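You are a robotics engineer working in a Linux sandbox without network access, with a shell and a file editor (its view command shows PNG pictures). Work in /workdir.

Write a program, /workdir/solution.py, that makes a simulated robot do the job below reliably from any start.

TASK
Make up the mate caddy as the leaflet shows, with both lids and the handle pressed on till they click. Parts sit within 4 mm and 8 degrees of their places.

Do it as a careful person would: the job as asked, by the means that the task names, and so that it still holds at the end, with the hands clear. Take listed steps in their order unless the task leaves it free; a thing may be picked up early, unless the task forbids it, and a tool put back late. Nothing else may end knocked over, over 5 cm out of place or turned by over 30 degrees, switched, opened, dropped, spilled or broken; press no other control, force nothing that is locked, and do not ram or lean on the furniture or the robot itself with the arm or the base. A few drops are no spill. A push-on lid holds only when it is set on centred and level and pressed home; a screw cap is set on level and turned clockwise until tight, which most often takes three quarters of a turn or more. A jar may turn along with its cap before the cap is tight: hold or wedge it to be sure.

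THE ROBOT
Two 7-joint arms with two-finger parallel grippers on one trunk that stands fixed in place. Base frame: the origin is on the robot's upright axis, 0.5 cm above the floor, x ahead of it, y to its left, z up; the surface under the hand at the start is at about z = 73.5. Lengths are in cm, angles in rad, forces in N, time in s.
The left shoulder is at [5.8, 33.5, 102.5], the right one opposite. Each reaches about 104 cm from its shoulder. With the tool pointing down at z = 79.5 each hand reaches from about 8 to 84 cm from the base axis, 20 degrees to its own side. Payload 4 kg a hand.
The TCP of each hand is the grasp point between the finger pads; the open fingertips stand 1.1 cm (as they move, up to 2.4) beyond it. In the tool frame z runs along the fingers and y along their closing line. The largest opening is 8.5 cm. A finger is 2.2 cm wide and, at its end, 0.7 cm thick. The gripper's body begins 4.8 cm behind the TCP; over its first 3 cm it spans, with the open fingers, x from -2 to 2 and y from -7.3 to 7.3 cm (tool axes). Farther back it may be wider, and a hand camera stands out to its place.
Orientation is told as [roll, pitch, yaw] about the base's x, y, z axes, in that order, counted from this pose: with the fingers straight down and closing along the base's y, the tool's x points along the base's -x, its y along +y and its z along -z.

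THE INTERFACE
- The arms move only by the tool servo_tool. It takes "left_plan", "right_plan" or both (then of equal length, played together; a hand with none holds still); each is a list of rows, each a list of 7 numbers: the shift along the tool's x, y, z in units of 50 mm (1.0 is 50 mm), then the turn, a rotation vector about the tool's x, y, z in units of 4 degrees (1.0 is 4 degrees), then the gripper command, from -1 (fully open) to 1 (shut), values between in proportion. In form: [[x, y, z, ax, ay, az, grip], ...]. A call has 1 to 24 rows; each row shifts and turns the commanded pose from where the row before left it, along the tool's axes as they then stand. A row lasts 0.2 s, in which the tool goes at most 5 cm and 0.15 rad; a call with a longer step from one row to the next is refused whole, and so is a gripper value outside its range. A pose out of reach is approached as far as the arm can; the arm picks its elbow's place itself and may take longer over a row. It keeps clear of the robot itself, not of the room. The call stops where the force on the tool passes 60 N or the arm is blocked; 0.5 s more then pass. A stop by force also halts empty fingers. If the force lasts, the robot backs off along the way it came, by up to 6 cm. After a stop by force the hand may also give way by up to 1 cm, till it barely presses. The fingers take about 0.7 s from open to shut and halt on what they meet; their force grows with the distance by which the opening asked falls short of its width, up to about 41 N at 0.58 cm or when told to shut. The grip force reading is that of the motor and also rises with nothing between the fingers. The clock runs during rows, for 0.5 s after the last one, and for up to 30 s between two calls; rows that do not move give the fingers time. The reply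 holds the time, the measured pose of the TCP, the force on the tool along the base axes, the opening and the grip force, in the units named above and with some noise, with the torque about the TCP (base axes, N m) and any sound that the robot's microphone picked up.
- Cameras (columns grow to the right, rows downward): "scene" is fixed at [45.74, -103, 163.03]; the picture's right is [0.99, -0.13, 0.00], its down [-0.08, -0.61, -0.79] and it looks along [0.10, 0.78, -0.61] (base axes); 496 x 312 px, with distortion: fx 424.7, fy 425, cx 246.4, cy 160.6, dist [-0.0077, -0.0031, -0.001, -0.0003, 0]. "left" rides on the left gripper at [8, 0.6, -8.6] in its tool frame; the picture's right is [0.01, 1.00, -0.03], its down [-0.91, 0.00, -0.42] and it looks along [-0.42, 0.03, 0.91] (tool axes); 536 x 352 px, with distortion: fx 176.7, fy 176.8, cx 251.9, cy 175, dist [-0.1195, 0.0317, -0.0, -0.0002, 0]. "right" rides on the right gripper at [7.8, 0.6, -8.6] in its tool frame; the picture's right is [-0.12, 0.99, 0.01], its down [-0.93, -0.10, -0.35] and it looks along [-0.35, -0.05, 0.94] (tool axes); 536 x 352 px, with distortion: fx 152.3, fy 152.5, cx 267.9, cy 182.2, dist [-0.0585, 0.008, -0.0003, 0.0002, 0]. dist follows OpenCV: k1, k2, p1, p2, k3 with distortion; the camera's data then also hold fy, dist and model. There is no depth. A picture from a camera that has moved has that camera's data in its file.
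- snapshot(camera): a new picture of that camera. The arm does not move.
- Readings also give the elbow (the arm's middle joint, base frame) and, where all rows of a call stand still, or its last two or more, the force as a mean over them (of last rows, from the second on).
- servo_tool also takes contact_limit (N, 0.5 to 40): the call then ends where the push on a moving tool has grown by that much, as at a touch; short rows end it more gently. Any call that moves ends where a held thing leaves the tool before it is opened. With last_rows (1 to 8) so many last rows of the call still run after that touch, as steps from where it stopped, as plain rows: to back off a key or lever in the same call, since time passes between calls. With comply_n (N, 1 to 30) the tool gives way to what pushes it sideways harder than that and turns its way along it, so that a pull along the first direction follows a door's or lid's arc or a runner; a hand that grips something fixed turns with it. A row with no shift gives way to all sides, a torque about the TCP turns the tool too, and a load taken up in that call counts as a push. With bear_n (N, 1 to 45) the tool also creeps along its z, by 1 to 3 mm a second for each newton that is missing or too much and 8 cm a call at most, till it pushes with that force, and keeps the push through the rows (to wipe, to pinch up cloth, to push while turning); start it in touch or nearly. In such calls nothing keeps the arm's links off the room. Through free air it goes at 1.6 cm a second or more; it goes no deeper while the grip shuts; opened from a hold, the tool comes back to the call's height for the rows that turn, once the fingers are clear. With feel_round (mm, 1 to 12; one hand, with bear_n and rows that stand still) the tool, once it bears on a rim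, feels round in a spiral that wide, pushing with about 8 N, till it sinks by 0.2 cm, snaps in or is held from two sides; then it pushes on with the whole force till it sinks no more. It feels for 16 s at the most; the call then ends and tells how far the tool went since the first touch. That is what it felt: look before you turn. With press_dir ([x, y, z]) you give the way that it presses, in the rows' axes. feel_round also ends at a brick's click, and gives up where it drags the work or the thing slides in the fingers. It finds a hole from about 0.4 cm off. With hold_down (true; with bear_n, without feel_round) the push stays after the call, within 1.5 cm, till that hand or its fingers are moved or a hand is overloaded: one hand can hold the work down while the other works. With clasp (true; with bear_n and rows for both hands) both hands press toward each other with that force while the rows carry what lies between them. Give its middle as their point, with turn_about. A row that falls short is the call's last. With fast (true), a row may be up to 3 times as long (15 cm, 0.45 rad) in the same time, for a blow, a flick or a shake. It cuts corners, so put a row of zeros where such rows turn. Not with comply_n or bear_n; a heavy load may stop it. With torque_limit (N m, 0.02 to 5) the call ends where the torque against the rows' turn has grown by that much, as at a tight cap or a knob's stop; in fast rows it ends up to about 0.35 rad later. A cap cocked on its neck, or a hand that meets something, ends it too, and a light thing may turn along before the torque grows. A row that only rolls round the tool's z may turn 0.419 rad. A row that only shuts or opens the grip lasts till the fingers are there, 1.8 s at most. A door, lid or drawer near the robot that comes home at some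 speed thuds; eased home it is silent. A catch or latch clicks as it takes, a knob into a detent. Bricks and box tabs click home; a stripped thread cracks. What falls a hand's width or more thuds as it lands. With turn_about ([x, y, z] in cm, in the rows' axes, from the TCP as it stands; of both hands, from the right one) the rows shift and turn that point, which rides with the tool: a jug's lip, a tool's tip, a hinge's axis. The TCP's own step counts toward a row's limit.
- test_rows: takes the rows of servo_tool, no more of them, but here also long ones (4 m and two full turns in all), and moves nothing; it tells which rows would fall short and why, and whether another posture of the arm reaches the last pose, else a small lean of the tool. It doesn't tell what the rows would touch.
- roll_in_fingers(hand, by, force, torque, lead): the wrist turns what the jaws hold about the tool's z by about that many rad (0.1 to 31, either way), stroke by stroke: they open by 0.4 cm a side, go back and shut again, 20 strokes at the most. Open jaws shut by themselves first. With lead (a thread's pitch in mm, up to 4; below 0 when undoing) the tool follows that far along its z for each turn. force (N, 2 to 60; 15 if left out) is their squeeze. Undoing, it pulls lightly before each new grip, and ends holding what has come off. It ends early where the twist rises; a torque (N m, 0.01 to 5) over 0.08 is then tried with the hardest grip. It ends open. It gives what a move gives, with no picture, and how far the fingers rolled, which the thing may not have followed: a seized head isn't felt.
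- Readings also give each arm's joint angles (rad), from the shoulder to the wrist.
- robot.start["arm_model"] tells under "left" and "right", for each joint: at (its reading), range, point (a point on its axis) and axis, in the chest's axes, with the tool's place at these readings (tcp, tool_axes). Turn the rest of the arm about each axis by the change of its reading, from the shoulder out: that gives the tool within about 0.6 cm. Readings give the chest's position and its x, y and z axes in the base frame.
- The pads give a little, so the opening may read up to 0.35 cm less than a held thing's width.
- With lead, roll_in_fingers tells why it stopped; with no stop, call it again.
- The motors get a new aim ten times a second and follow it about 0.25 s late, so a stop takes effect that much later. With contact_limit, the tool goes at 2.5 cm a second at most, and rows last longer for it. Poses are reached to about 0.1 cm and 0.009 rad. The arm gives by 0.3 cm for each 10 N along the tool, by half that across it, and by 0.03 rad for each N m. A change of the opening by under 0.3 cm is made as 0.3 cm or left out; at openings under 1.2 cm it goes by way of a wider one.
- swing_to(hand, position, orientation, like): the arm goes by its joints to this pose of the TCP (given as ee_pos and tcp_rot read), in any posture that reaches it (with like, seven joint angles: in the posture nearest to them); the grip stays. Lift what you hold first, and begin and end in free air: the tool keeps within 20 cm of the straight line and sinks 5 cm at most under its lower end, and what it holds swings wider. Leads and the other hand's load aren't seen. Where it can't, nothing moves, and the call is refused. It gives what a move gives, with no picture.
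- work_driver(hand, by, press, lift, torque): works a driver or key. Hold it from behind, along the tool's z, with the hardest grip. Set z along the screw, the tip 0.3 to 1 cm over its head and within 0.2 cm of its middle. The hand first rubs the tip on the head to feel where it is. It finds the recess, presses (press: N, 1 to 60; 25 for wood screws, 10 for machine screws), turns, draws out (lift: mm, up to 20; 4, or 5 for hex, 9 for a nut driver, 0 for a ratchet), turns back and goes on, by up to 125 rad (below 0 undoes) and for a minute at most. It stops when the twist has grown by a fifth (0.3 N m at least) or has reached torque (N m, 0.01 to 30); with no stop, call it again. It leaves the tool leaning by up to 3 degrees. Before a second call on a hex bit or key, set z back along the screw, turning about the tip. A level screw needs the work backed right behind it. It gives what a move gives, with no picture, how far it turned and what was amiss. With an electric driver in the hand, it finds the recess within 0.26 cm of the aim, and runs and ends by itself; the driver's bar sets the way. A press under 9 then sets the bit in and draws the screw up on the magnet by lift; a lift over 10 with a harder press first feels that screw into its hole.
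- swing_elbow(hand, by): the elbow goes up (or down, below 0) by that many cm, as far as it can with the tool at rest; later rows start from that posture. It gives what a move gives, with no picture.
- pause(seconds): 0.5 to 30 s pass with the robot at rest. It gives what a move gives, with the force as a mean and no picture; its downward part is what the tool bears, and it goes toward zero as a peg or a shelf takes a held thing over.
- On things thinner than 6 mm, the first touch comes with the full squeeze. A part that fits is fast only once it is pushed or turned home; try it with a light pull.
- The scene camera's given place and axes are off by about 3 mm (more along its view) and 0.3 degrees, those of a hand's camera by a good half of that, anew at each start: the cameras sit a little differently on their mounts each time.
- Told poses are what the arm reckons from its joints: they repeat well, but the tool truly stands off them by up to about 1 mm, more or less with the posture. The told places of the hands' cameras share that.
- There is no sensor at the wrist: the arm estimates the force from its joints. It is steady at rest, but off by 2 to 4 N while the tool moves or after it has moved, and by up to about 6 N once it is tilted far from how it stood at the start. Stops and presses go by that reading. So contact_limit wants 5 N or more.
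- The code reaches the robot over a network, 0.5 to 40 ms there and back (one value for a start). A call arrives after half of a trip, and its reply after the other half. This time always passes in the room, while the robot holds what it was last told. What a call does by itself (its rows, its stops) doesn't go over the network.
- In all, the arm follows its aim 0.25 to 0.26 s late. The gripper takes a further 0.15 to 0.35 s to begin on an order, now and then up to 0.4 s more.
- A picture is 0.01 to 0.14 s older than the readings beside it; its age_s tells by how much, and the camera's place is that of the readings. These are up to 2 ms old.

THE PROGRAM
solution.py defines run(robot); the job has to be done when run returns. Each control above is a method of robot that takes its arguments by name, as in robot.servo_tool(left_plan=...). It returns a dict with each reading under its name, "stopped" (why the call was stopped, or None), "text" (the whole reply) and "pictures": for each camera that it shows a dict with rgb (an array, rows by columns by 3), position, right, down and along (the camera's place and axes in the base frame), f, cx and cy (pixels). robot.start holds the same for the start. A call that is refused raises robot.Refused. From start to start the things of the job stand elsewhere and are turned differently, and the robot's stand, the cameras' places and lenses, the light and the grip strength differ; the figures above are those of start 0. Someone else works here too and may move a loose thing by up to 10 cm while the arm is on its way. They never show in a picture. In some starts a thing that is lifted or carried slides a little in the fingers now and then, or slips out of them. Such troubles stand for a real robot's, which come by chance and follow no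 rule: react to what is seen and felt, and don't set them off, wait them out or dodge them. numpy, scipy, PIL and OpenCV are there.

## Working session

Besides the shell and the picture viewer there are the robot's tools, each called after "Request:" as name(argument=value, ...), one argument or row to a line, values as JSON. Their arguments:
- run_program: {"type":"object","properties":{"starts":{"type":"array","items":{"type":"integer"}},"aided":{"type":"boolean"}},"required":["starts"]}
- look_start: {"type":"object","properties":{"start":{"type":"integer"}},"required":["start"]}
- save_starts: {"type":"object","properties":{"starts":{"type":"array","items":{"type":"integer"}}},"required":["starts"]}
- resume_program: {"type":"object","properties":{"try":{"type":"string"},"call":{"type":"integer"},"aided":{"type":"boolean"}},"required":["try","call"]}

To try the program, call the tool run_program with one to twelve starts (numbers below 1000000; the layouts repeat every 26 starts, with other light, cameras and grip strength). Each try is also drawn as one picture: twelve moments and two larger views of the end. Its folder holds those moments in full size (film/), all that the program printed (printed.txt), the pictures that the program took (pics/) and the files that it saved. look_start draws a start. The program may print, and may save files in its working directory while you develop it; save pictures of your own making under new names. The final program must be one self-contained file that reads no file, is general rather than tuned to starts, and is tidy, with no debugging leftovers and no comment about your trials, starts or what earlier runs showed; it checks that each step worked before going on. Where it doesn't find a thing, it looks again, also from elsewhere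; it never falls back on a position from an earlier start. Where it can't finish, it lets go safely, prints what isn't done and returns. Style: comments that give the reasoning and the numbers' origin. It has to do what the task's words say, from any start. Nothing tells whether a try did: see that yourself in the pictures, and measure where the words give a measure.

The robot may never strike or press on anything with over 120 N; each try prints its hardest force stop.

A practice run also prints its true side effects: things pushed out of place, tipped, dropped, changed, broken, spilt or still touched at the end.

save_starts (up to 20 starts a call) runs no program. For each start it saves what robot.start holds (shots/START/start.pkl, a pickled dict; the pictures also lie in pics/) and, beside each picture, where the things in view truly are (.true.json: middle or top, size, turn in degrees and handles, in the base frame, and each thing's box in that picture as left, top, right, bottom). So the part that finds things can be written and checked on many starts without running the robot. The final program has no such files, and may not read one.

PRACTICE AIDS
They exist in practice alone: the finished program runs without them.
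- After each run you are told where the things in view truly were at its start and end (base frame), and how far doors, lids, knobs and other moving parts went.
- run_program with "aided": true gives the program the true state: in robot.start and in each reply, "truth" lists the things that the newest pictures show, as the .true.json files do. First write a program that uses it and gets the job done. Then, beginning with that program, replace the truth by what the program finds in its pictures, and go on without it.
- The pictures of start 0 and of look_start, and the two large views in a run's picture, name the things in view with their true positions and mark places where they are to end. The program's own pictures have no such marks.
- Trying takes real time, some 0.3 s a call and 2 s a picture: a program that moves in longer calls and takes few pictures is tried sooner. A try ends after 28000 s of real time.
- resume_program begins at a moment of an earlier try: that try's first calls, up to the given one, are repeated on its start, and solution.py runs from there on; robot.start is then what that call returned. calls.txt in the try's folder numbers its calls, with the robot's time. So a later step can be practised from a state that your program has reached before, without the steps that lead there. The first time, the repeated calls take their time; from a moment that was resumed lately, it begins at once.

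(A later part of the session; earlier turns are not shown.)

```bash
            share = np.maximum((value - easy) / (limit - easy), 0)
            total = total + np.where(share > 1, np.inf, share ** 2)
        return total

''')

f='src/e_plan.py'
sub(f,'''    kind: tuple  # grasps of one kind differ only by a symmetry of the part
''','''    kind: tuple  # grasps of one kind differ only by a symmetry of the part
    firm: bool = True  # False: good for carrying it, not for fitting it
''')
between(f,'def round_grasps','def plate_grasps','''def round_grasps(scale, toppled, holds, lying_hold=None):
    """Pinches across the axis. A hold is the height, the depth and the width of
    one. A toppled part is taken aslant, so that the hand also clears the table
    once it has turned the part upright."""
    spins = [pose(axes=turn(UP * k * 15 * DEG)) for k in range(24)]
    grasps = []
    for rank, (height, depth, width) in enumerate(np.array(holds) * scale):
        grasps += [Grasp(spin @ pinch(height * UP, depth, width, 0, pitch), width, 2 * rank + pitch_cost(pitch),
                         (rank, pitch)) for pitch in PITCHES for spin in spins]
    if toppled and lying_hold:
        height, depth, width = np.array(lying_hold) * scale
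        grasps += [Grasp(spin @ pose(axes=ON_SIDE.T) @ pinch(height * EX, depth, width, yaw, pitch * np.cos(yaw)),
                         width, 1, (height, pitch, yaw))
                   for pitch in np.array([0, 20, 30, 40, 50]) * DEG for yaw in (0, np.pi) for spin in spins]
    return grasps


''')
sub(f,'def plate_grasps(scale):','def plate_grasps(scale, toppled):')
between(f,'def handle_grasps','@dataclass\nclass Step','''def handle_grasps(scale, toppled):
    """Pinches on the middle of the bar. Straight from above the bar would hide
    the legs from the hand's camera, so the hand is rolled about it. A finger
    can't get under a bar that lies on the table, so a toppled handle is stood
    up by one of its legs."""
    bar, width = pose(BAR_HEIGHT * scale * UP), 1.8 * scale
    ends = [pose(axes=turn(UP * yaw)) for yaw in (0, np.pi)]
    grasps = [Grasp(end @ bar @ pose(axes=turn(EX * roll)) @ pinch(np.zeros(3), 1.5, width, 0, pitch), width,
                    pitch_cost(pitch) + ((abs(roll) - 25 * DEG) / (15 * DEG)) ** 2, (pitch, roll))
              for pitch in PITCHES[:9] for roll in np.array([25, -25, 35, -35, 50, -50]) * DEG for end in ends]
    if toppled:
        flat, leg = TOPPLED[HANDLE], 0.5 * scale
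        for end, yaw in itertools.product(ends, (0, np.pi)):
            lying = end @ pose(axes=flat.T)
            grasps += [Grasp(lying @ pinch(flat @ bar[:3, 3], 0.75 * scale, width, yaw, pitch), width, 1,
                             ("bar", yaw, pitch), False) for pitch in PITCHES[:7]]
            grasps += [Grasp(lying @ pinch(flat @ (x, 0, 12.5) * scale, 0.75 * scale, leg, yaw - np.pi / 2,
                                           pitch * np.cos(yaw)), leg, 1, (x, yaw, pitch), False)
                       for x in (13.05, -13.05) for pitch in np.array([20, 30, 40, 50]) * DEG]
    return grasps


''')
sub(f,'''    clicks: bool = False
''','''    guide: str = ""  # the part that it goes into, if not the box itself
    clicks: bool = False
''')
between(f,'def tin_step','HOVER = ','''def tin_step(well):
    return Step(np.array([well[0], 0, FLOOR]), WALL - FLOOR,
                partial(round_grasps, holds=[(6.2, 1.4, 5.2)], lying_hold=(5.8, 1.1, 5.2)), 2.0, 5.0, "well plate")


def lid_step(well, tin):
    return Step(np.array([well[0], 0, FLOOR + TIN_HEIGHT - PLUG]), PLUG + 0.5,
                partial(round_grasps, holds=[(2.1, 0.65, 1.55)]), 1.8, 4.0, tin, clicks=True)


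# In the leaflet's order: the plate, with its large well at the tube's end; the
# green tin in the far well and the white one in the middle; their lids; the
# gourd in the large well; the bombilla in the tube; the handle.
STEPS = {
    "well plate": Step(LEDGE * UP, 6.0 - LEDGE, plate_grasps, 1.5, 5.0),
    "yerba tin": tin_step(WELLS[0]),
    "sugar tin": tin_step(WELLS[1]),
    "yerba tin lid": lid_step(WELLS[0], "yerba tin"),
    "sugar tin lid": lid_step(WELLS[1], "sugar tin"),
    "mate gourd": Step(np.array([WELLS[2][0], 0, FLOOR]), WALL - FLOOR,
                       partial(round_grasps, holds=[(6.8, 1.1, 5.0)], lying_hold=(6.6, 1.1, 5.0)),
                       2.2, 4.5, "well plate"),
    "bombilla": Step(TUBE + FLOOR * UP, 6.0 - FLOOR,
                     partial(round_grasps, holds=[(10.8, 1.2, 1.28), (14.2, 1.2, 0.76)],
                             lying_hold=(10.75, 0.48, 1.28)), 1.8, 8.0),
    "caddy handle": Step(SOCKET_FLOOR * UP, WALL - SOCKET_FLOOR, handle_grasps, 2.2, 5.0, clicks=True),
}
''')
between(f,'    def seat(self, part):','    def grasp_costs','''    def place(self, part):
        """Where the leaflet wants it."""
        return self.scene.box.pose @ pose(STEPS[part.name].seat * part.scale)

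    def seat(self, part):
        """Where it will go in: the part that takes it has some play of its own."""
        step, place = STEPS[part.name], self.place(part)
        if not step.guide:
            return place
        mouth = apply(self.scene.things[step.guide].pose, (step.seat - STEPS[step.guide].seat) * part.scale)
        return shifted(place, (mouth - place[:3, 3]) * (1, 1, 0))

    def free_spots(self, part, attitude, count):
        """Poses in which it could be put down, well clear of the rest and near
        the middle of what the hands reach: that many for each of its turns."""
        spots = np.mgrid[36:76:3.0, -42:43:3.0, 0:1].reshape(3, -1).T
        chosen = []
        for yaw in range(0, 1 if part.round and attitude[2, 2] > 0.9 else 360, 45):
            at = part.placed(turn(UP * yaw * DEG) @ attitude, self.scene.table * UP)
            points = part.skin(at) + spots[:, None]
            gaps = np.min([thing.distance(points, 8.0) for thing in self.scene.known(part)]
                          + [self.scene.inside_edge(points) - 3], (0, 2))
            costs = np.where(gaps > 2.5, 0.1 * length(spots - (50, 0, 0)) - np.minimum(gaps, 9), np.inf)
            for _ in range(count):
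                if np.isfinite(costs.min()):
                    chosen.append(shifted(at, spots[costs.argmin()]))
                    costs[length(spots - spots[costs.argmin()]) < 10] = np.inf
        return chosen

    def lift(self, arm):
        """How far the load has to go straight up to come free."""
        rises = np.arange(LIFT, 9, 0.5)
        points = apply(arm.load.pose, arm.load.shape.points * arm.load.scale) + rises[:, None, None] * UP
        gaps = np.min([thing.distance(points) for thing in self.scene.known(arm.load)], (0, 2))
        return rises[np.minimum(gaps, 1.0).argmax()]

''')
between(f,'    def plan(self, part','    def sweep','''    def plan(self, part, failed=()):
        """The next move that gets a part to its seat. Where no one grasp serves
        well at both ends, it is first stood on a free patch of table; a toppled
        part may even have to be laid down another way round before that."""
        step, toppled = STEPS[part.name], lean(part.pose) > 1 and part.shape in TOPPLED
        if toppled and part.round:  # count its turn about its axis from where it touches the table
            axis = part.pose[:3, 2]
            level = unit(np.cross(UP, axis))
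            part.pose = pose(part.pose[:3, 3], np.c_[np.cross(level, axis), level, axis])
        grasps = step.grasps(part.scale, toppled)

        def costs(at, rise=LIFT, spare=step.spare):
            return np.array([self.grasp_costs(arm, part, grasps, at, rise, spare) for arm in self.arms])

        def cheapest(at, takes, stages):
            plans = [self.transfer(grasps, at, takes, stage) for stage in stages]
            return min(plans, key=lambda plan: plan.cost)

        takes = costs(part.pose)
        for tried in failed:
            takes[self.arms.index(tried.arm)] += [1.5 * (g.kind == tried.grasp.kind) for g in grasps]
        seat = self.seat(part)
        puts = np.where([g.firm for g in grasps], costs(seat, step.entry * part.scale + HOVER, 1.0), np.inf)
        stages = [Stage(seat, puts, 0.0)]
        detour = {BOMBILLA: 30.0, HANDLE: 9.0}.get(part.shape, 3.0)  # these two topple easily
        for attitude, count in [(np.eye(3), 6 if part.round else 3)] + [(TOPPLED.get(part.shape), 2)] * int(toppled):
            if cheapest(part.pose, takes, stages).cost < 1.7 * detour:
                break
            spots = [(spot, costs(spot)) for spot in self.free_spots(part, attitude, count)]
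            stages += [Stage(spot, there, cheapest(spot, there, stages).cost + detour) for spot, there in spots]
            detour = 3.0
        best = cheapest(part.pose, takes, stages)
        if np.isinf(best.cost):
            raise Setback("no hand can get at it")
        return best

    def refuge(self, arm):
        """A free spot at which the hand could put down what it holds, as it holds it."""
        part = arm.load
        attitude = TOPPLED.get(part.shape) if part.shape is BOMBILLA or lean(part.pose) > 1 else None
        spots = self.free_spots(part, np.eye(3) if attitude is None else attitude, 3)
        spins = range(0, 360, 30 if part.round else 180)
        grasps = [Grasp(pose(axes=turn(UP * spin * DEG)) @ inverse(arm.hold), arm.opening, 0, ()) for spin in spins]
        options = [(cost, spot @ grasp.tool @ arm.hold) for spot in spots
                   for grasp, cost in zip(grasps, self.grasp_costs(arm, part, grasps, spot, LIFT, 1.0))]
        cost, spot = min(options, key=lambda option: option[0], default=(np.inf, None))
        return spot if np.isfinite(cost) else None

''')
between(f,'    def transfer(self','    def plan(self','''    def transfer(self, grasps, at, takes, stage):
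        """The best plan from pose `at` to a stage, given each arm's costs of taking
        the part. It may be put down in any pose that its symmetry makes the same.
        Where it is only put on the table, an awkward grasp matters less."""
        tools = np.array([g.tool for g in grasps])
        kinds = {}
        for k, grasp in enumerate(grasps):
            kinds.setdefault(grasp.kind, []).append(k)
        kinds = np.array(list(kinds.values()))
        first, second = kinds[:, :, None], kinds[:, None, :]
        before, after = (np.array([arm.posture(m @ tools)[0][:, 6] for arm in self.arms]) for m in (at, stage.pose))
        costs = ((takes + [g.cost for g in grasps])[:, first] + stage.costs[:, second]
                 + 0.15 * np.abs(before[:, first] - after[:, second]))
        side, kind, i, j = np.unravel_index(costs.argmin(), costs.shape)
        final = stage.onward == 0
        return Plan(self.arms[side], grasps[kinds[kind, i]],
                    stage.pose @ tools[kinds[kind, j]] @ inverse(tools[kinds[kind, i]]),
                    costs.min() * (1 if final else 0.5) + stage.onward, final)

''')
sub(f,'''    final: bool = True  # False: only put down on the table, to be taken anew
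''','''    final: bool  # False: only put down on the table, to be taken anew


@dataclass
class Stage:
    """A pose in which a part can be left."""
    pose: np.ndarray
    costs: np.ndarray  # of each grasp there, for each arm
    onward: float  # the cost of getting it from there to its seat
''')
sub(f,'''            low = (heights < np.where(shut[:, 3] > 0.5, 0.5, 0.0)).any(1)''','''            low = (heights < np.where(shut[:, 3] > 0.5, 0.5, -0.05)).any(1)''')

open('src/f_job.py','w').write('''# ----------------------------------------------------------------------------
# The job
# ----------------------------------------------------------------------------

# Where the hands stop to look over the table (x, y to the arm's own side, z):
# first round, and those made while something is still missing.
ROUNDS = [[(40, 42, 103), (64, 42, 103), (64, 13, 103), (40, 13, 103)],
          [(52, 48, 100), (70, 28, 104), (52, 22, 100), (52, 2, 100)],
          [(34, 28, 100), (56, 34, 110), (70, 6, 104)]]
# How the aim is varied, in the box's axes, from one try at putting a part in to
# the next. The tightest fit, that of the handle's legs, has 0.12 cm to spare.
NUDGES = np.array([(0, 0, 0), (0, 0, 0), (0, 1, 0), (0, -1, 0), (1, 2, 0), (-1, -2, 0), (-1, 1, 0), (1, -1, 0)]) * 0.16
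PRESSES = (12, 18, 25, 33, 40, 45)  # N; rising to the hardest that a push fit needs
TRIES = 10  # for each part


class Job:
    def __init__(self, robot):
        link = Link(robot)
        self.arms = [Arm(link, "left"), Arm(link, "right")]
        self.scene = Scene(link, self.arms)
        self.planner = Planner(self.scene, self.arms)

    # --- getting about ---

    def other(self, arm):
        return self.arms[arm is self.arms[0]]

    def travel(self, arm, end):
        other = self.other(arm)
        for _ in range(2):
            route = self.planner.route(arm, end)
            if (length(offset(other.aim, other.home)[:3]) > 2 and end is not arm.home
                    and self.planner.gap_to_arm(arm, np.array(route), other) < (1 if other.load else 6)):
                if other.load:
                    raise Setback("the other arm is in the way")
                self.travel(other, other.home)
            done = arm.follow(route)
            self.check_load(arm)
            arm.raise_elbow()
            if done:
                return
        raise Setback("the arm didn't get there")

    @staticmethod
    def check_load(arm):
        if arm.load and arm.opening < 0.12:
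            arm.load = None
            raise Setback("it slipped out of the fingers")

    # --- looking ---

    def glance(self, arm):
        """The hand's picture and the scene's. Pictures lag, so stand still first."""
        arm.follow([arm.aim])
        self.check_load(arm)
        return [self.scene.picture(arm.side), self.scene.picture("scene")]

    def look_round(self, arm, target, count, distance=27):
        """Pictures of a point from that many sides, as far as the arm gets there."""
        other, views = self.other(arm), []
        arm.asked = FULL_OPENING
        for _ in range(count):
            with suppress(Setback):
                self.travel(arm, self.planner.viewpoint(arm, target, distance, views, other if other.load else None))
                arm.follow([arm.aim])
                views.append(self.scene.picture(arm.side))
        return views

    def look_closely(self, thing):
        arm = min(self.arms, key=lambda arm: length(arm.shoulder - thing.middle()))
        return self.look_round(arm, thing.middle(), 3, 30) + [self.scene.picture("scene")]

    def make_round(self, stops):
        """The hand leans outwards by as much as its camera looks back."""
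        views = []
        for arm in self.arms:
            arm.asked = FULL_OPENING
            for x, y, z in stops:
                arm.go(pose((x, y * arm.mirror, z), tool_axes(np.pi, 26 * DEG)), 4.5)
                arm.follow([arm.aim])
                views.append(self.scene.picture(arm.side))
            arm.go(arm.home, 4.5)
        return views + [self.scene.picture("scene")]

    def survey(self):
        """Find everything; then gauge the cameras by close pictures of the box."""
        scene, views = self.scene, []
        for arm in self.arms:
            arm.go(shifted(arm.aim, max(105 - arm.aim[2, 3], 0) * UP), 4)
            if not arm.swing(arm.home):
                self.travel(arm, arm.home)
        for stops in ROUNDS:
            if scene.missing():
                views += self.make_round(stops)
                scene.take_stock(views)
        missing = [thing.name for thing in scene.missing() if thing.name in STEPS or thing is scene.box]
        if missing:
            raise Setback("not found: " + ", ".join(missing))
        close = [view for arm in self.arms[::-1] for view in self.look_round(arm, scene.box.middle(), 4)]
        scene.calibrate(views + close)
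        for thing in (scene.box, scene.plate):
            scene.check_ends(thing, views + close)

    def find(self, thing):
        """Look for a thing that isn't where it was: round there, then everywhere."""
        last = thing.pose
        thing.pose = shifted(last, (self.scene.table - thing.bottom(last)) * UP)
        views = self.look_closely(thing)
        thing.pose = last
        if self.scene.recover(thing, views, 30):
            return
        for stops in ROUNDS:
            self.park()
            if self.scene.recover(thing, self.make_round(stops), 90):
                return
        raise Setback(f"the {thing.name} can't be found")

    def watch(self, arm, thing):
        """Look till two looks in a row agree on where it is, since someone may
        be moving it just now. Whether it was seen."""
        for _ in range(8):
            before = thing.pose
            if not self.scene.review(self.glance(arm), thing):
                return False
            if thing.apart(thing.pose, before) < 0.5:
                break
        return True

    # --- handling a part ---

    def take(self, part, plan):
        arm, grasp, step = plan.arm, plan.grasp, STEPS[part.name]
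        arm.asked = min(grasp.width + step.spare, FULL_OPENING)
        planned = part.pose
        near = backed(planned @ grasp.tool, step.stand_off)
        for station in (arm.drawn_in(shifted(near, 8 * UP)), near):
            self.travel(arm, station)
            if not self.watch(arm, part):
                raise Setback("it isn't where it was")
            if part.apart(part.pose, planned) > 1.2:
                raise Setback("it has been moved", lost=False)
        aimed = part.pose
        tool = aimed @ grasp.tool
        arm.settle(backed(tool, step.stand_off - 1), within=0.15)
        if not arm.go(tool, 0.5, contact_limit=7):
            arm.go(backed(arm.aim, 0.08))
        # The plate may lie on a rib of its rest, which stops the tips early.
        blocked = (tool - arm.tool)[:3, 3] @ tool[:3, 2] > (1.0 if part.shape is PLATE else 0.5)
        self.watch(arm, part)
        if blocked or length((part.pose - aimed) @ grasp.tool[:, 3]) > 0.5:
            arm.go(backed(tool, step.stand_off), 1.0)
            raise Setback("the fingers met something" if blocked else "it has been moved", lost=blocked)
        arm.set_opening(grasp.width + 0.3)
        arm.set_opening(0)
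        if abs(arm.opening - grasp.width) > 0.55 or arm.opening < 0.12:
            self.release(arm, part)
            raise Setback("the fingers didn't get it")
        arm.load, arm.hold = part, inverse(arm.tool) @ part.pose
        arm.hold[1, 3] -= (arm.hold @ grasp.tool)[1, 3]  # the jaws have centred it
        arm.go(arm.drawn_in(shifted(arm.aim, self.planner.lift(arm) * UP)), 0.7)
        self.scene.inspect_load(arm, self.glance(arm))

    @staticmethod
    def release(arm, part):
        """Let go by degrees, since a sudden release from the full squeeze kicks
        a light thing aside, and draw the fingers off."""
        width = arm.opening
        arm.load = None
        for extra in (-0.33, 0.0, 0.35, 1.0):
            if width + extra > 0.3:
                arm.set_opening(width + extra)
        arm.go(backed(arm.aim, STEPS[part.name].stand_off), 1.0)

    def set_down(self, arm, spot):
        """Put the load on the table at that spot; with None, on whatever is below."""
        part = arm.load
        if spot is not None:
            self.travel(arm, arm.drawn_in(shifted(spot @ inverse(arm.hold), 4 * UP)))
            self.scene.inspect_load(arm, self.glance(arm))
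            arm.go(shifted(spot @ inverse(arm.hold), 1.0 * UP), 1.0)
        arm.go(shifted(arm.aim, (self.scene.table - 0.3 - part.bottom(part.pose)) * UP), 0.3, contact_limit=6)
        self.release(arm, part)

    def line_up(self, arm, helped):
        """See afresh how the part sits in the fingers and where its seat is. One
        camera tells depth poorly, so in doubt the other hand looks on from the side."""
        scene, part, helper = self.scene, arm.load, self.other(arm)
        views = []
        if helped:
            views = self.look_round(helper, part.pose[:3, 3], 2, 30)
            self.travel(helper, helper.home)
        views += self.glance(arm)
        sure = scene.inspect_load(arm, views) & scene.review(views, scene.box)
        if STEPS[part.name].guide:
            scene.inspect(scene.things[STEPS[part.name].guide], views)
        if not sure and not helped:
            self.line_up(arm, True)

    def insert(self, arm, spin):
        """Put the load into its seat, turned there by `spin`, and press it home."""
        part = arm.load
        step = STEPS[part.name]
        entry = step.entry * part.scale
        ends = np.array([part.shape.low, part.shape.high]) * EX * part.scale

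        def tool_at(height, nudge=np.zeros(3)):
            return self.planner.seat(part) @ pose(nudge + height * UP) @ spin @ inverse(arm.hold)

        arm.heard = ""
        self.travel(arm, arm.drawn_in(tool_at(entry + HOVER + 2.5)))  # it may have slid down on the way
        self.line_up(arm, False)
        for attempt, nudge in enumerate(NUDGES):
            for look in range(4):
                hover = tool_at(entry + HOVER)
                if not self.planner.can_put(arm, tool_at(0) @ arm.hold, entry + HOVER):
                    raise Setback("it can't go in as it is held")
                if length(offset(hover, arm.aim)[:2]) > 4:
                    self.travel(arm, hover)
                arm.go(hover, 1.0)
                self.line_up(arm, attempt in (1, 4) and look == 0)
                if part.apart(part.pose, tool_at(entry + HOVER) @ arm.hold) < 0.6:
                    break
            arm.settle(tool_at(entry + HOVER / 2, nudge), apply(arm.hold, ends), 0.1)
            arm.go(tool_at(-0.4, nudge), 0.4, contact_limit=8)
            self.check_load(arm)
            # What clicks stops a little short till it is pressed; on a rim it stops far higher.
            is_in = (arm.tool - tool_at(0))[2, 3] < (0.5 * entry if step.clicks else 0.45)
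            if is_in and (not step.clicks or self.press(arm)):
                return
            if "snap" in arm.heard:
                return
            arm.go(shifted(arm.aim, (tool_at(entry + HOVER) - arm.aim)[2, 3] * UP), 1.0)
        raise Setback("it won't go in")

    def press(self, arm):
        """Press straight down, ever harder, till it clicks. Whether it did."""
        for force in PRESSES:
            if "snap" not in arm.heard:
                self.check_load(arm)
                arm.follow([arm.aim] * 4, bear_n=force, press_dir=(arm.aim[:3, :3].T @ -UP).tolist())
        return "snap" in arm.heard

    def in_place(self, part, views):
        """Whether it is seen within the task's 4 mm and 8 degrees of its place."""
        place = self.planner.place(part)
        return (self.scene.inspect(part, views, 4) and lean(part.pose) < 8 * DEG
                and length(part.middle() - part.middle(place)) < 0.4)

    def fit_part(self, part):
        failed = []
        for _ in range(TRIES):
            plan = None
            try:
                plan = self.planner.plan(part, failed)
                spin = inverse(self.planner.seat(part)) @ plan.goal
                self.take(part, plan)
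                if not plan.final:
                    self.set_down(plan.arm, plan.goal)
                    continue
                self.insert(plan.arm, spin)
                self.release(plan.arm, part)
                for look in (partial(self.glance, plan.arm), partial(self.look_closely, part)):
                    views = look()
                    self.scene.track(self.scene.box, views)
                    if self.in_place(part, views):
                        part.seated = True
                        return
                raise Setback("it doesn't sit as it should")
            except Setback as setback:
                print(f"{part.name}: {setback}")
                self.empty_hands()
                if setback.lost:
                    failed += [plan] * bool(plan)
                    self.find(part)
        raise Setback(f"gave up on the {part.name}")

    def empty_hands(self):
        for arm in self.arms:
            if arm.load:
                with suppress(Setback):
                    self.set_down(arm, self.planner.refuge(arm))
            if arm.load:
                self.set_down(arm, None)

    def park(self):
        for arm in sorted(self.arms, key=lambda arm: length(arm.aim[:3, 3] - arm.home[:3, 3])):
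            with suppress(Setback):
                self.travel(arm, arm.home)

    def work(self):
        parts = [self.scene.things[name] for name in STEPS]
        try:
            self.survey()
            for part in parts:
                self.fit_part(part)
            views = self.look_closely(self.scene.box)
            self.scene.track(self.scene.box, views)
            for part in parts:
                part.seated = self.in_place(part, views)
        except Setback as setback:
            print(setback)
        self.empty_hands()
        self.park()
        undone = [part.name for part in parts if not part.seated]
        print("Not done: " + ", ".join(undone) if undone else "The caddy is made up.")


def run(robot):
    Job(robot).work()
''')
f='src/e_plan.py'
sub(f,'''    def refuge(self, arm):''','''    def can_put(self, arm, at, rise):
        """Whether the hand could leave its load in that pose, as it holds it now."""
        grasp = Grasp(inverse(arm.hold), arm.opening, 0, ())
        return np.isfinite(self.grasp_costs(arm, arm.load, [grasp], at, rise, 0.0, lenient=True)[0])

    def refuge(self, arm):''')
between(f,'    def can_put(','    def refuge','''    def can_put(self, arm, tool):
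        """Whether the hand itself has room and reach in that pose."""
        return (self.clearance(tool[None], hand_balls(arm.opening), [arm.load, self.scene.rest])[0] > -0.25
                and length((arm.drawn_in(tool) - tool)[:3, 3]) < 0.5)

''')
sub('src/f_job.py','can_put(arm, tool_at(0) @ arm.hold, entry + HOVER)','can_put(arm, tool_at(0))')
between(f,'        if cost > 1000:','    def viewpoint','''        if cost > BLOCKED:
            cost, nodes = min((self.way(arm, end, bow) for bow in (13, -13, 27, -27)), key=lambda w: w[0])
        if cost > BLOCKED:
            raise Setback("there is no clear way")
        return [p for a, b in zip([arm.aim] + nodes, nodes) for p in line(a, b, 4.8, 0.145)]

''')
sub(f,'''        costs = 1 + np.minimum(arm.strain(grid), 300) + 3 * np.maximum(3 - gap, 0) ** 2 + 1000 * (gap < 0.5)
''','''        costs = 1 + np.minimum(arm.strain(grid), 300) + 3 * np.maximum(3 - gap, 0) ** 2
        costs[index[1:]] += BLOCKED * (gap[index[1:]] < 0.5)  # straight up is always a way out
''')
sub(f,'LIFT = 2.0  # cm by which a part is first raised\n','LIFT = 2.0  # cm by which a part is first raised\nBLOCKED = 1e5  # the cost of a way that touches something\n')
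sub(f,'taken=(), apart=40 * DEG, other=None','taken, other')
sub(f,'''from a side that differs by `apart` from those of the views taken. With
        `other`, that arm stays where it is. None if there is no such pose."""''','''from another side than the views taken. With `other`, that arm stays
        where it is."""''')
sub(f,'angle / apart','angle / (40 * DEG)')
sub(f,'''                return tool
        return None
''','''                return tool
        raise Setback("there is no place to look from")
''')
sub('src/d_arm.py','''    """A try at a step has failed, and the step is to be begun afresh."""
''','''    """A try at a step has failed, and the step is to be begun afresh."""

    def __init__(self, why, lost=True):
        super().__init__(why)
        self.lost = lost  # whether the part has to be looked for again
''')
E
python e1.py
cat > devtail.py <<'E'

# ======================= development only =======================
import pickle, time, traceback, sys
def true_scale(T): return (T['mate caddy box']['size'][0]+T['caddy handle']['size'][0]+T['well plate']['size'][0])/(27.6+26.7+23.06)
SH={'mate caddy box':BOX,'well plate':PLATE,'yerba tin':TIN,'sugar tin':TIN,'yerba tin lid':LID,'sugar tin lid':LID,'mate gourd':GOURD,'bombilla':BOMBILLA,'caddy handle':HANDLE,'parts board':BOARD,'leaflet':LEAFLET}
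def true_pose(t,sc,table=None,T=None):
    R=turn(UP*t['yaw']*DEG)
    if t['name']=='leaflet': return pose([*t['centre'][:2],t['foot_top_z'][0]],R)@pose((0,-t['size'][1]/2,0))
    return pose(np.array(t['centre'])-R@SH[t['name']].middle*sc,R)
class Spy:
    def __init__(s,r):
        s.r=r; s.start=r.start; s.Refused=r.Refused; s.T={}; s.n=0; s.last=r.start; s.log=[]; s.job=s.part=s.phase=None; s.t0=time.time(); s.fresh=set()
        s.note(r.start,'start',{}); s.log.append(dict(n=0,name='start',reply=r.start,T=dict(s.T)))
    def note(s,rep,name,kw):
        if name!='snapshot': s.fresh=set()
        for t in rep.get('truth') or []:
            o=s.T.get(t['name']); s.T[t['name']]=t; s.fresh.add(t['name'])
            held=[a for a in (s.job.arms if s.job else []) if a.load and a.load.name==t['name']]
            if o and not held and (length(np.subtract(o['centre'],t['centre']))>.25 or abs(o['tilt']-t['tilt'])>2):
                print(f'      MOVED {t["name"]}',o['centre'],o['yaw'],o['tilt'],'->',t['centre'],t['yaw'],t['tilt'])
    def __getattr__(s,name):
        def f(**kw):
            try: rep=getattr(s.r,name)(**kw)
            except s.r.Refused as e:
                print('REFUSED',name,e); raise
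            s.n+=1
            if name not in('snapshot','test_rows'):
                s.last=rep; sd=kw.get('hand') or ('left' if 'left_plan' in kw else 'right')
                extra=[l for l in rep['text'].split('\n') if not l.startswith(('left_','right_','chest','clock'))]
                print(f'   #{s.n} {rep["clock"]} {name[:7]} {sd[0]} n={len(kw.get(sd+"_plan",[]))}',*[f'{k[:4]}={v}' for k,v in kw.items() if k in('contact_limit','bear_n','feel_round')],rep[sd+'_ee_pos'],'F',rep[sd+'_ft_force'],'w',rep[sd+'_grip_width'],'q',np.round(rep[sd+'_joint angles'],1).tolist(),' | '.join(extra)[:260].replace('the force on the tool changed by as much as was asked; the commanded pose now lies on the row\'s line, as far along as the tool got','TOUCH'))
            s.note(rep,name,kw)
            if name=='snapshot':
                sc=s.job.scene
                s.log.append(dict(n=s.n,name=kw['camera'],reply=rep,readings={k:v for k,v in s.last.items() if k not in('pictures','truth','text')},T=dict(s.T),fresh=set(s.fresh),part=s.part,phase=s.phase,
                  loads={a.side:(a.load.name,a.hold) for a in s.job.arms if a.load},poses={n:(t.pose,t.scale,t.seated) for n,t in sc.things.items()},trims={k:c.trim.copy() for k,c in sc.cameras.items()},table=sc.table,edges=sc.edges,rest=sc.rest.pose))
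            return {k:v for k,v in rep.items() if k!='truth'}
        return f
def wrap(obj,name,after=None,before=None):
    f=getattr(obj,name)
    def g(*a,**k):
        if before: before(*a,**k)
        t=time.process_time(); r=f(*a,**k)
        if after: after(r,time.process_time()-t,*a,**k)
        return r
    setattr(obj,name,g)
def meddle(job,spy): pass
def run(robot):
    np.set_printoptions(precision=2,suppress=True,linewidth=200)
    spy=Spy(robot); job=spy.job=Job(spy); S=job.scene; sups=[]; old={}
    def ph(p,get):
        def g(*a,**k): spy.phase=p; spy.part=get(*a).name; print('==',p,spy.part)
        return g
    wrap(job,'take',before=ph('take',lambda p,pl:p)); wrap(job,'insert',before=ph('insert',lambda a,s:a.load)); wrap(job,'set_down',before=ph('set_down',lambda a,s:a.load)); wrap(job,'find',before=ph('find',lambda p:p))
    def verr(t):
        if t.name not in spy.fresh: return f'at {t.middle()} lean {lean(t.pose)/DEG:.1f}'
        T=spy.T[t.name]; e=t.middle()-T['centre']; y=(np.arctan2(t.pose[1,0],t.pose[0,0])/DEG-T['yaw']+90)%180-90
        return f'err {e} lean {lean(t.pose)/DEG:.1f}/{T["tilt"]}'+('' if t.round else f' dyaw {y:.1f}')+(' BIGERR' if length(e)>.35 else '')
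    wrap(S,'fit',lambda r,t,*a,**k:sups.append(r))
    def pre(t): sups.clear(); old[0]=t.pose
    def post(tag,t,r,cpu,show=True):
        d=t.apart(t.pose,old[0])
        if show or d>0 or len(sups)>1: print(f'      {tag} [{len(spy.log)-1}] {t.name}: {"" if r else "UNSEEN "}{sups[0].support:.2f}({sups[0].count})'+(f'/{max(sups[1:]).support:.2f}' if len(sups)>1 else '')+f' d {d:.2f}',verr(t),f'cpu {cpu:.1f}')
    wrap(S,'track',lambda r,c,t,v,cl=True:post('track' if cl else 'side',t,r,c,cl),lambda t,*a:pre(t))
    wrap(S,'inspect',lambda r,c,t,*a:post('insp',t,r,c),lambda t,*a:pre(t))
    wrap(S,'recover',lambda r,c,t,*a:post('RECOVER',t,r,c),lambda t,*a:pre(t))
    wrap(S,'inspect_load',lambda r,c,a,v:post('load',a.load,r,c),lambda a,v:pre(a.load))
    def result(r,c,t,v):
        T=spy.T; name=t.name; b=S.box.pose; out=f'RESULT {name} {r} seen {(t.middle()-t.middle(job.planner.place(t)))@b[:3,:3]} {lean(t.pose)/DEG:.1f}'
        if name in T:
            b=true_pose(T['mate caddy box'],spy.sc); u=T[name]
            out+=f' true {apply(inverse(b),u["centre"])-(SH[name].middle+STEPS[name].seat)*spy.sc} {u["tilt"]}'
        print(out)
    wrap(job,'in_place',result)
    def surveyed(*a):
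        if spy.T: spy.sc=true_scale(spy.T)
        print('SURVEY table',round(S.table,2),'scale',round(S.box.scale,3))
        for t in S.known(S.rest): print('   stock',t.name,verr(t).replace('BIGERR','') if t.shape in(LEAFLET,BOARD) else verr(t))
    wrap(job,'survey',surveyed)
    wrap(job.planner,'plan',lambda p,t,part,*a:print('PLAN',part.name,p.arm.side,[k if isinstance(k,str) else round(float(k),2) for k in p.grasp.kind],'lean',round(180-lean(part.pose@p.grasp.tool)/DEG),round(180-lean(p.goal@p.grasp.tool)/DEG),'cost',round(p.cost,2),'final',p.final,'' if p.final else f'to {p.goal[:3,3]} {lean(p.goal)/DEG:.0f}','cpu',round(t,1)))
    meddle(job,spy)
    try: job.work()
    except Exception: traceback.print_exc(file=sys.stdout)
    pickle.dump(spy.log,open('log.pkl','wb'))
    print('END real',round(time.time()-spy.t0),'cpu',round(time.process_time()))
    print(' '*2500)
E
cat > build_dev.sh <<'E'
cd /workdir/dev; cat src/*.py devtail.py "$@" > ../solution.py; python -c "import ast;ast.parse(open('../solution.py').read())"
E
ls src; sh build_dev.sh; df -h /workdir | tail -1; du -sh /workdir/runs
```

```text
a_geom.py
b_shapes.py
c_see.py
c_then_scene.py
d_arm.py
e_plan.py
f_job.py
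/dev/vda        252G  3.5G   78G   5% /
2.0G	/workdir/runs
```

Request:
run_program(
  starts=[16,17,8,28],
  aided=true,
)

```text
start 16: the program ran to its end; ended at 44 s after 31 calls; force stops 0; side effects: none; picture: runs/018_start16/film.png
truly, at the start (base frame, cm): mate caddy box middle [67.5, 3.4, 77.7], turned -135.0 degrees; well plate middle [71.0, 32.8, 76.9], turned 63.0 degrees; yerba tin middle [47.4, 0.9, 78.5], turned -59.0 degrees; sugar tin middle [47.2, 30.1, 78.5], turned 175.0 degrees; mate gourd middle [81.0, 28.2, 78.5], turned -137.0 degrees; bombilla middle [59.7, -35.4, 83.2], turned 179.0 degrees; yerba tin lid middle [50.5, -14.7, 76.2], turned -92.0 degrees; sugar tin lid middle [84.6, -28.4, 76.2], turned -107.0 degrees; caddy handle middle [65.6, -36.6, 83.9], turned 124.0 degrees
truly, at the end (base frame, cm): mate caddy box middle [67.5, 3.4, 77.7], turned -135.0 degrees; well plate middle [71.0, 32.8, 76.9], turned 63.0 degrees; yerba tin middle [47.4, 0.9, 78.5], turned -59.0 degrees; sugar tin middle [47.2, 30.1, 78.5], turned 175.0 degrees; mate gourd middle [81.0, 28.2, 78.5], turned -137.0 degrees; bombilla middle [59.7, -35.4, 83.2], turned 179.0 degrees; yerba tin lid middle [50.5, -14.7, 76.2], turned -92.0 degrees; sugar tin lid middle [84.6, -28.4, 76.2], turned -107.0 degrees; caddy handle middle [65.6, -36.6, 83.9], turned 124.0 degrees

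start 17: the program ran to its end; ended at 43 s after 31 calls; force stops 0; side effects: none; picture: runs/018_start17/film.png
truly, at the start (base frame, cm): mate caddy box middle [57.7, -8.2, 76.8], turned -89.0 degrees; well plate middle [77.4, 20.5, 75.3], turned -84.0 degrees; yerba tin middle [52.0, 28.9, 77.6], turned -161.0 degrees; sugar tin middle [43.3, -9.2, 77.6], turned -21.0 degrees; mate gourd middle [60.0, 15.5, 77.6], turned -83.0 degrees; bombilla middle [55.6, -37.3, 82.6], turned -58.0 degrees; yerba tin lid middle [32.2, -32.2, 75.2], turned -92.0 degrees; sugar tin lid middle [76.4, -2.6, 75.2], turned -72.0 degrees; caddy handle middle [62.8, -38.5, 83.3], turned 77.0 degrees
truly, at the end (base frame, cm): mate caddy box middle [57.7, -8.2, 76.8], turned -89.0 degrees; well plate middle [77.4, 20.5, 75.3], turned -84.0 degrees; yerba tin middle [52.0, 28.9, 77.6], turned -161.0 degrees; sugar tin middle [43.3, -9.2, 77.6], turned -21.0 degrees; mate gourd middle [60.0, 15.5, 77.6], turned -83.0 degrees; bombilla middle [55.6, -37.3, 82.6], turned -58.0 degrees; yerba tin lid middle [32.2, -32.2, 75.2], turned -92.0 degrees; sugar tin lid middle [76.4, -2.6, 75.2], turned -72.0 degrees; caddy handle middle [62.8, -38.5, 83.3], turned 77.0 degrees

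start 8: the program ran to its end; ended at 44 s after 31 calls; force stops 0; side effects: none; picture: runs/018_start8/film.png
truly, at the start (base frame, cm): mate caddy box middle [48.9, 10.6, 77.8], turned -33.0 degrees; well plate middle [72.5, 32.4, 77.2], turned -90.0 degrees; yerba tin middle [80.4, 2.4, 78.7], turned 91.0 degrees; sugar tin middle [58.9, 40.5, 78.7], turned 109.0 degrees; mate gourd middle [36.0, 30.8, 78.7], turned 93.0 degrees; bombilla middle [60.7, -34.2, 83.5], turned -57.0 degrees; yerba tin lid middle [72.8, 11.8, 76.3], turned -2.0 degrees; sugar tin lid middle [51.1, -10.4, 76.3], turned -156.0 degrees; caddy handle middle [66.7, -31.4, 84.2], turned -65.0 degrees
truly, at the end (base frame, cm): mate caddy box middle [48.9, 10.6, 77.8], turned -33.0 degrees; well plate middle [72.5, 32.4, 77.2], turned -90.0 degrees; yerba tin middle [80.4, 2.4, 78.7], turned 91.0 degrees; sugar tin middle [58.9, 40.5, 78.7], turned 109.0 degrees; mate gourd middle [36.0, 30.8, 78.7], turned 93.0 degrees; bombilla middle [60.7, -34.2, 83.5], turned -57.0 degrees; yerba tin lid middle [72.8, 11.8, 76.3], turned -2.0 degrees; sugar tin lid middle [51.1, -10.4, 76.3], turned -156.0 degrees; caddy handle middle [66.7, -31.4, 84.2], turned -65.0 degrees

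start 28: the program ran to its end; ended at 42 s after 31 calls; force stops 0; side effects: none; picture: runs/018_start28/film.png
truly, at the start (base frame, cm): mate caddy box middle [65.7, -6.4, 76.6], turned -17.0 degrees; well plate middle [73.2, 23.0, 75.0], turned -52.0 degrees; yerba tin middle [41.7, 29.8, 77.5], turned 72.0 degrees; sugar tin middle [67.7, 4.3, 77.5], turned -156.0 degrees; mate gourd middle [38.8, 12.5, 77.5], turned -110.0 degrees; bombilla middle [72.6, -38.1, 82.7], turned 78.0 degrees; yerba tin lid middle [52.7, -33.3, 75.0], turned -78.0 degrees; sugar tin lid middle [63.5, -43.1, 75.0], turned 171.0 degrees; caddy handle middle [78.4, -35.8, 83.5], turned 121.0 degrees; parts board middle [78.5, -37.7, 76.2], turned -69.0 degrees
truly, at the end (base frame, cm): mate caddy box middle [65.7, -6.4, 76.6], turned -17.0 degrees; well plate middle [73.2, 23.0, 75.0], turned -52.0 degrees; yerba tin middle [41.7, 29.8, 77.5], turned 72.0 degrees; sugar tin middle [67.7, 4.3, 77.5], turned -156.0 degrees; mate gourd middle [38.8, 12.5, 77.5], turned -110.0 degrees; bombilla middle [72.6, -38.1, 82.7], turned 78.0 degrees; yerba tin lid middle [52.7, -33.3, 75.0], turned -78.0 degrees; sugar tin lid middle [63.5, -43.1, 75.0], turned 171.0 degrees; caddy handle middle [78.4, -35.8, 83.5], turned 121.0 degrees
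```

```bash
cd /workdir; tail -30 runs/018_start16/printed.txt; wc -l dev/src/*.py dev/devtail.py; cat dev/build_dev.sh
```

```text
   #15 28.0 servo_t l n=1 [40.0, 13.08, 103.05] F [-0.8, 1.4, -2.0] w 8.53 q [0.8, 0.0, 0.0, 2.0, 0.4, 0.8, -1.0] left joints allow a turn about the tool's z of: [4.014, -1.92]
   #17 30.2 servo_t l n=8 [28.01, 42.03, 115.44] F [0.1, 0.9, -0.7] w 8.53 q [0.6, -0.3, 0.7, 1.7, 0.2, 1.7, 0.1] left joints allow a turn about the tool's z of: [3.84, -3.316]
   #18 31.8 servo_t r n=5 [39.97, -42.0, 103.02] F [-1.4, 0.2, 0.9] w 8.53 q [-0.4, -0.1, 0.0, 2.2, -0.3, 0.7, 0.6] right joints allow a turn about the tool's z of: [3.84, -4.189]
   #19 32.5 servo_t r n=1 [40.0, -42.02, 102.97] F [-1.3, -0.3, 0.2] w 8.53 q [-0.4, -0.1, 0.1, 2.2, -0.3, 0.7, 0.6] right joints allow a turn about the tool's z of: [3.84, -4.189]
   #21 35.0 servo_t r n=6 [64.01, -42.1, 103.09] F [-0.8, -1.0, 0.2] w 8.53 q [-0.2, 0.4, -0.0, 1.5, -0.1, 0.8, 0.3] right joints allow a turn about the tool's z of: [4.014, -3.665]
   #22 36.5 servo_t r n=1 [64.01, -42.09, 103.02] F [-0.5, -1.0, 0.3] w 8.53 q [-0.2, 0.4, -0.0, 1.5, -0.1, 0.8, 0.3] right joints allow a turn about the tool's z of: [4.014, -3.665]
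   #24 38.5 servo_t r n=7 [64.13, -13.03, 102.91] F [0.8, -0.6, -1.3] w 8.53 q [0.5, 0.5, 0.1, 1.4, 0.2, 0.9, -0.5] right joints allow a turn about the tool's z of: [3.316, -4.014]
   #25 39.3 servo_t r n=1 [64.08, -13.05, 102.98] F [0.7, -0.7, -1.9] w 8.53 q [0.5, 0.5, 0.1, 1.4, 0.2, 0.9, -0.5] right joints allow a turn about the tool's z of: [3.316, -4.014]
   #27 41.2 servo_t r n=6 [40.03, -13.04, 102.98] F [-0.5, -0.3, 0.1] w 8.53 q [0.8, 0.0, 0.0, 2.0, 0.4, 0.8, -1.0] right joints allow a turn about the tool's z of: [1.92, -4.014]
   #28 41.9 servo_t r n=1 [40.0, -13.1, 102.98] F [0.1, 0.1, -0.6] w 8.53 q [0.8, 0.0, 0.0, 2.0, 0.4, 0.8, -1.0] right joints allow a turn about the tool's z of: [1.92, -4.014]
   #30 44.1 servo_t r n=8 [27.99, -42.0, 115.46] F [1.1, 0.2, 0.4] w 8.53 q [0.6, -0.3, 0.7, 1.7, 0.2, 1.7, 0.1] right joints allow a turn about the tool's z of: [3.316, -3.84]
Traceback (most recent call last):
  File "solution.py", line 1885, in run
    try: job.work()
         ~~~~~~~~^^
  File "solution.py", line 1788, in work
    self.survey()
    ~~~~~~~~~~~^^
  File "solution.py", line 1846, in g
    t=time.process_time(); r=f(*a,**k)
                             ~^^^^^^^^
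  File "solution.py", line 1594, in survey
    close = [view for arm in self.arms[::-1] for view in self.look_round(arm, scene.box.middle(), 4)]
                                                         ~~~~~~~~~~~~~~~^^^^^^^^^^^^^^^^^^^^^^^^^^^^
  File "solution.py", line 1558, in look_round
    with suppress(Setback):
         ^^^^^^^^
NameError: name 'suppress' is not defined
END real 88 cpu 30
                                                                                                                                                                                                                                                                                                                                                                                                                                                                                                                                                                                                                                                                                                                                                                                                                                                                                                                                                                                                                                                                                                                                                                                                                                                                                                                                                                                                                                                                                                                                                                                                                                                                                                                                                                                                                                                                                                                                                                                                                                                                                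                                                                                                                                                                                                                                                                                                                                                                                                                                                                                                                    
   93 dev/src/a_geom.py
  262 dev/src/b_shapes.py
  257 dev/src/c_see.py
  273 dev/src/c_then_scene.py
  205 dev/src/d_arm.py
  404 dev/src/e_plan.py
  310 dev/src/f_job.py
   85 dev/devtail.py
 1889 total
cd /workdir/dev; cat src/*.py devtail.py "$@" > ../solution.py; python -c "import ast;ast.parse(open('../solution.py').read())"
```

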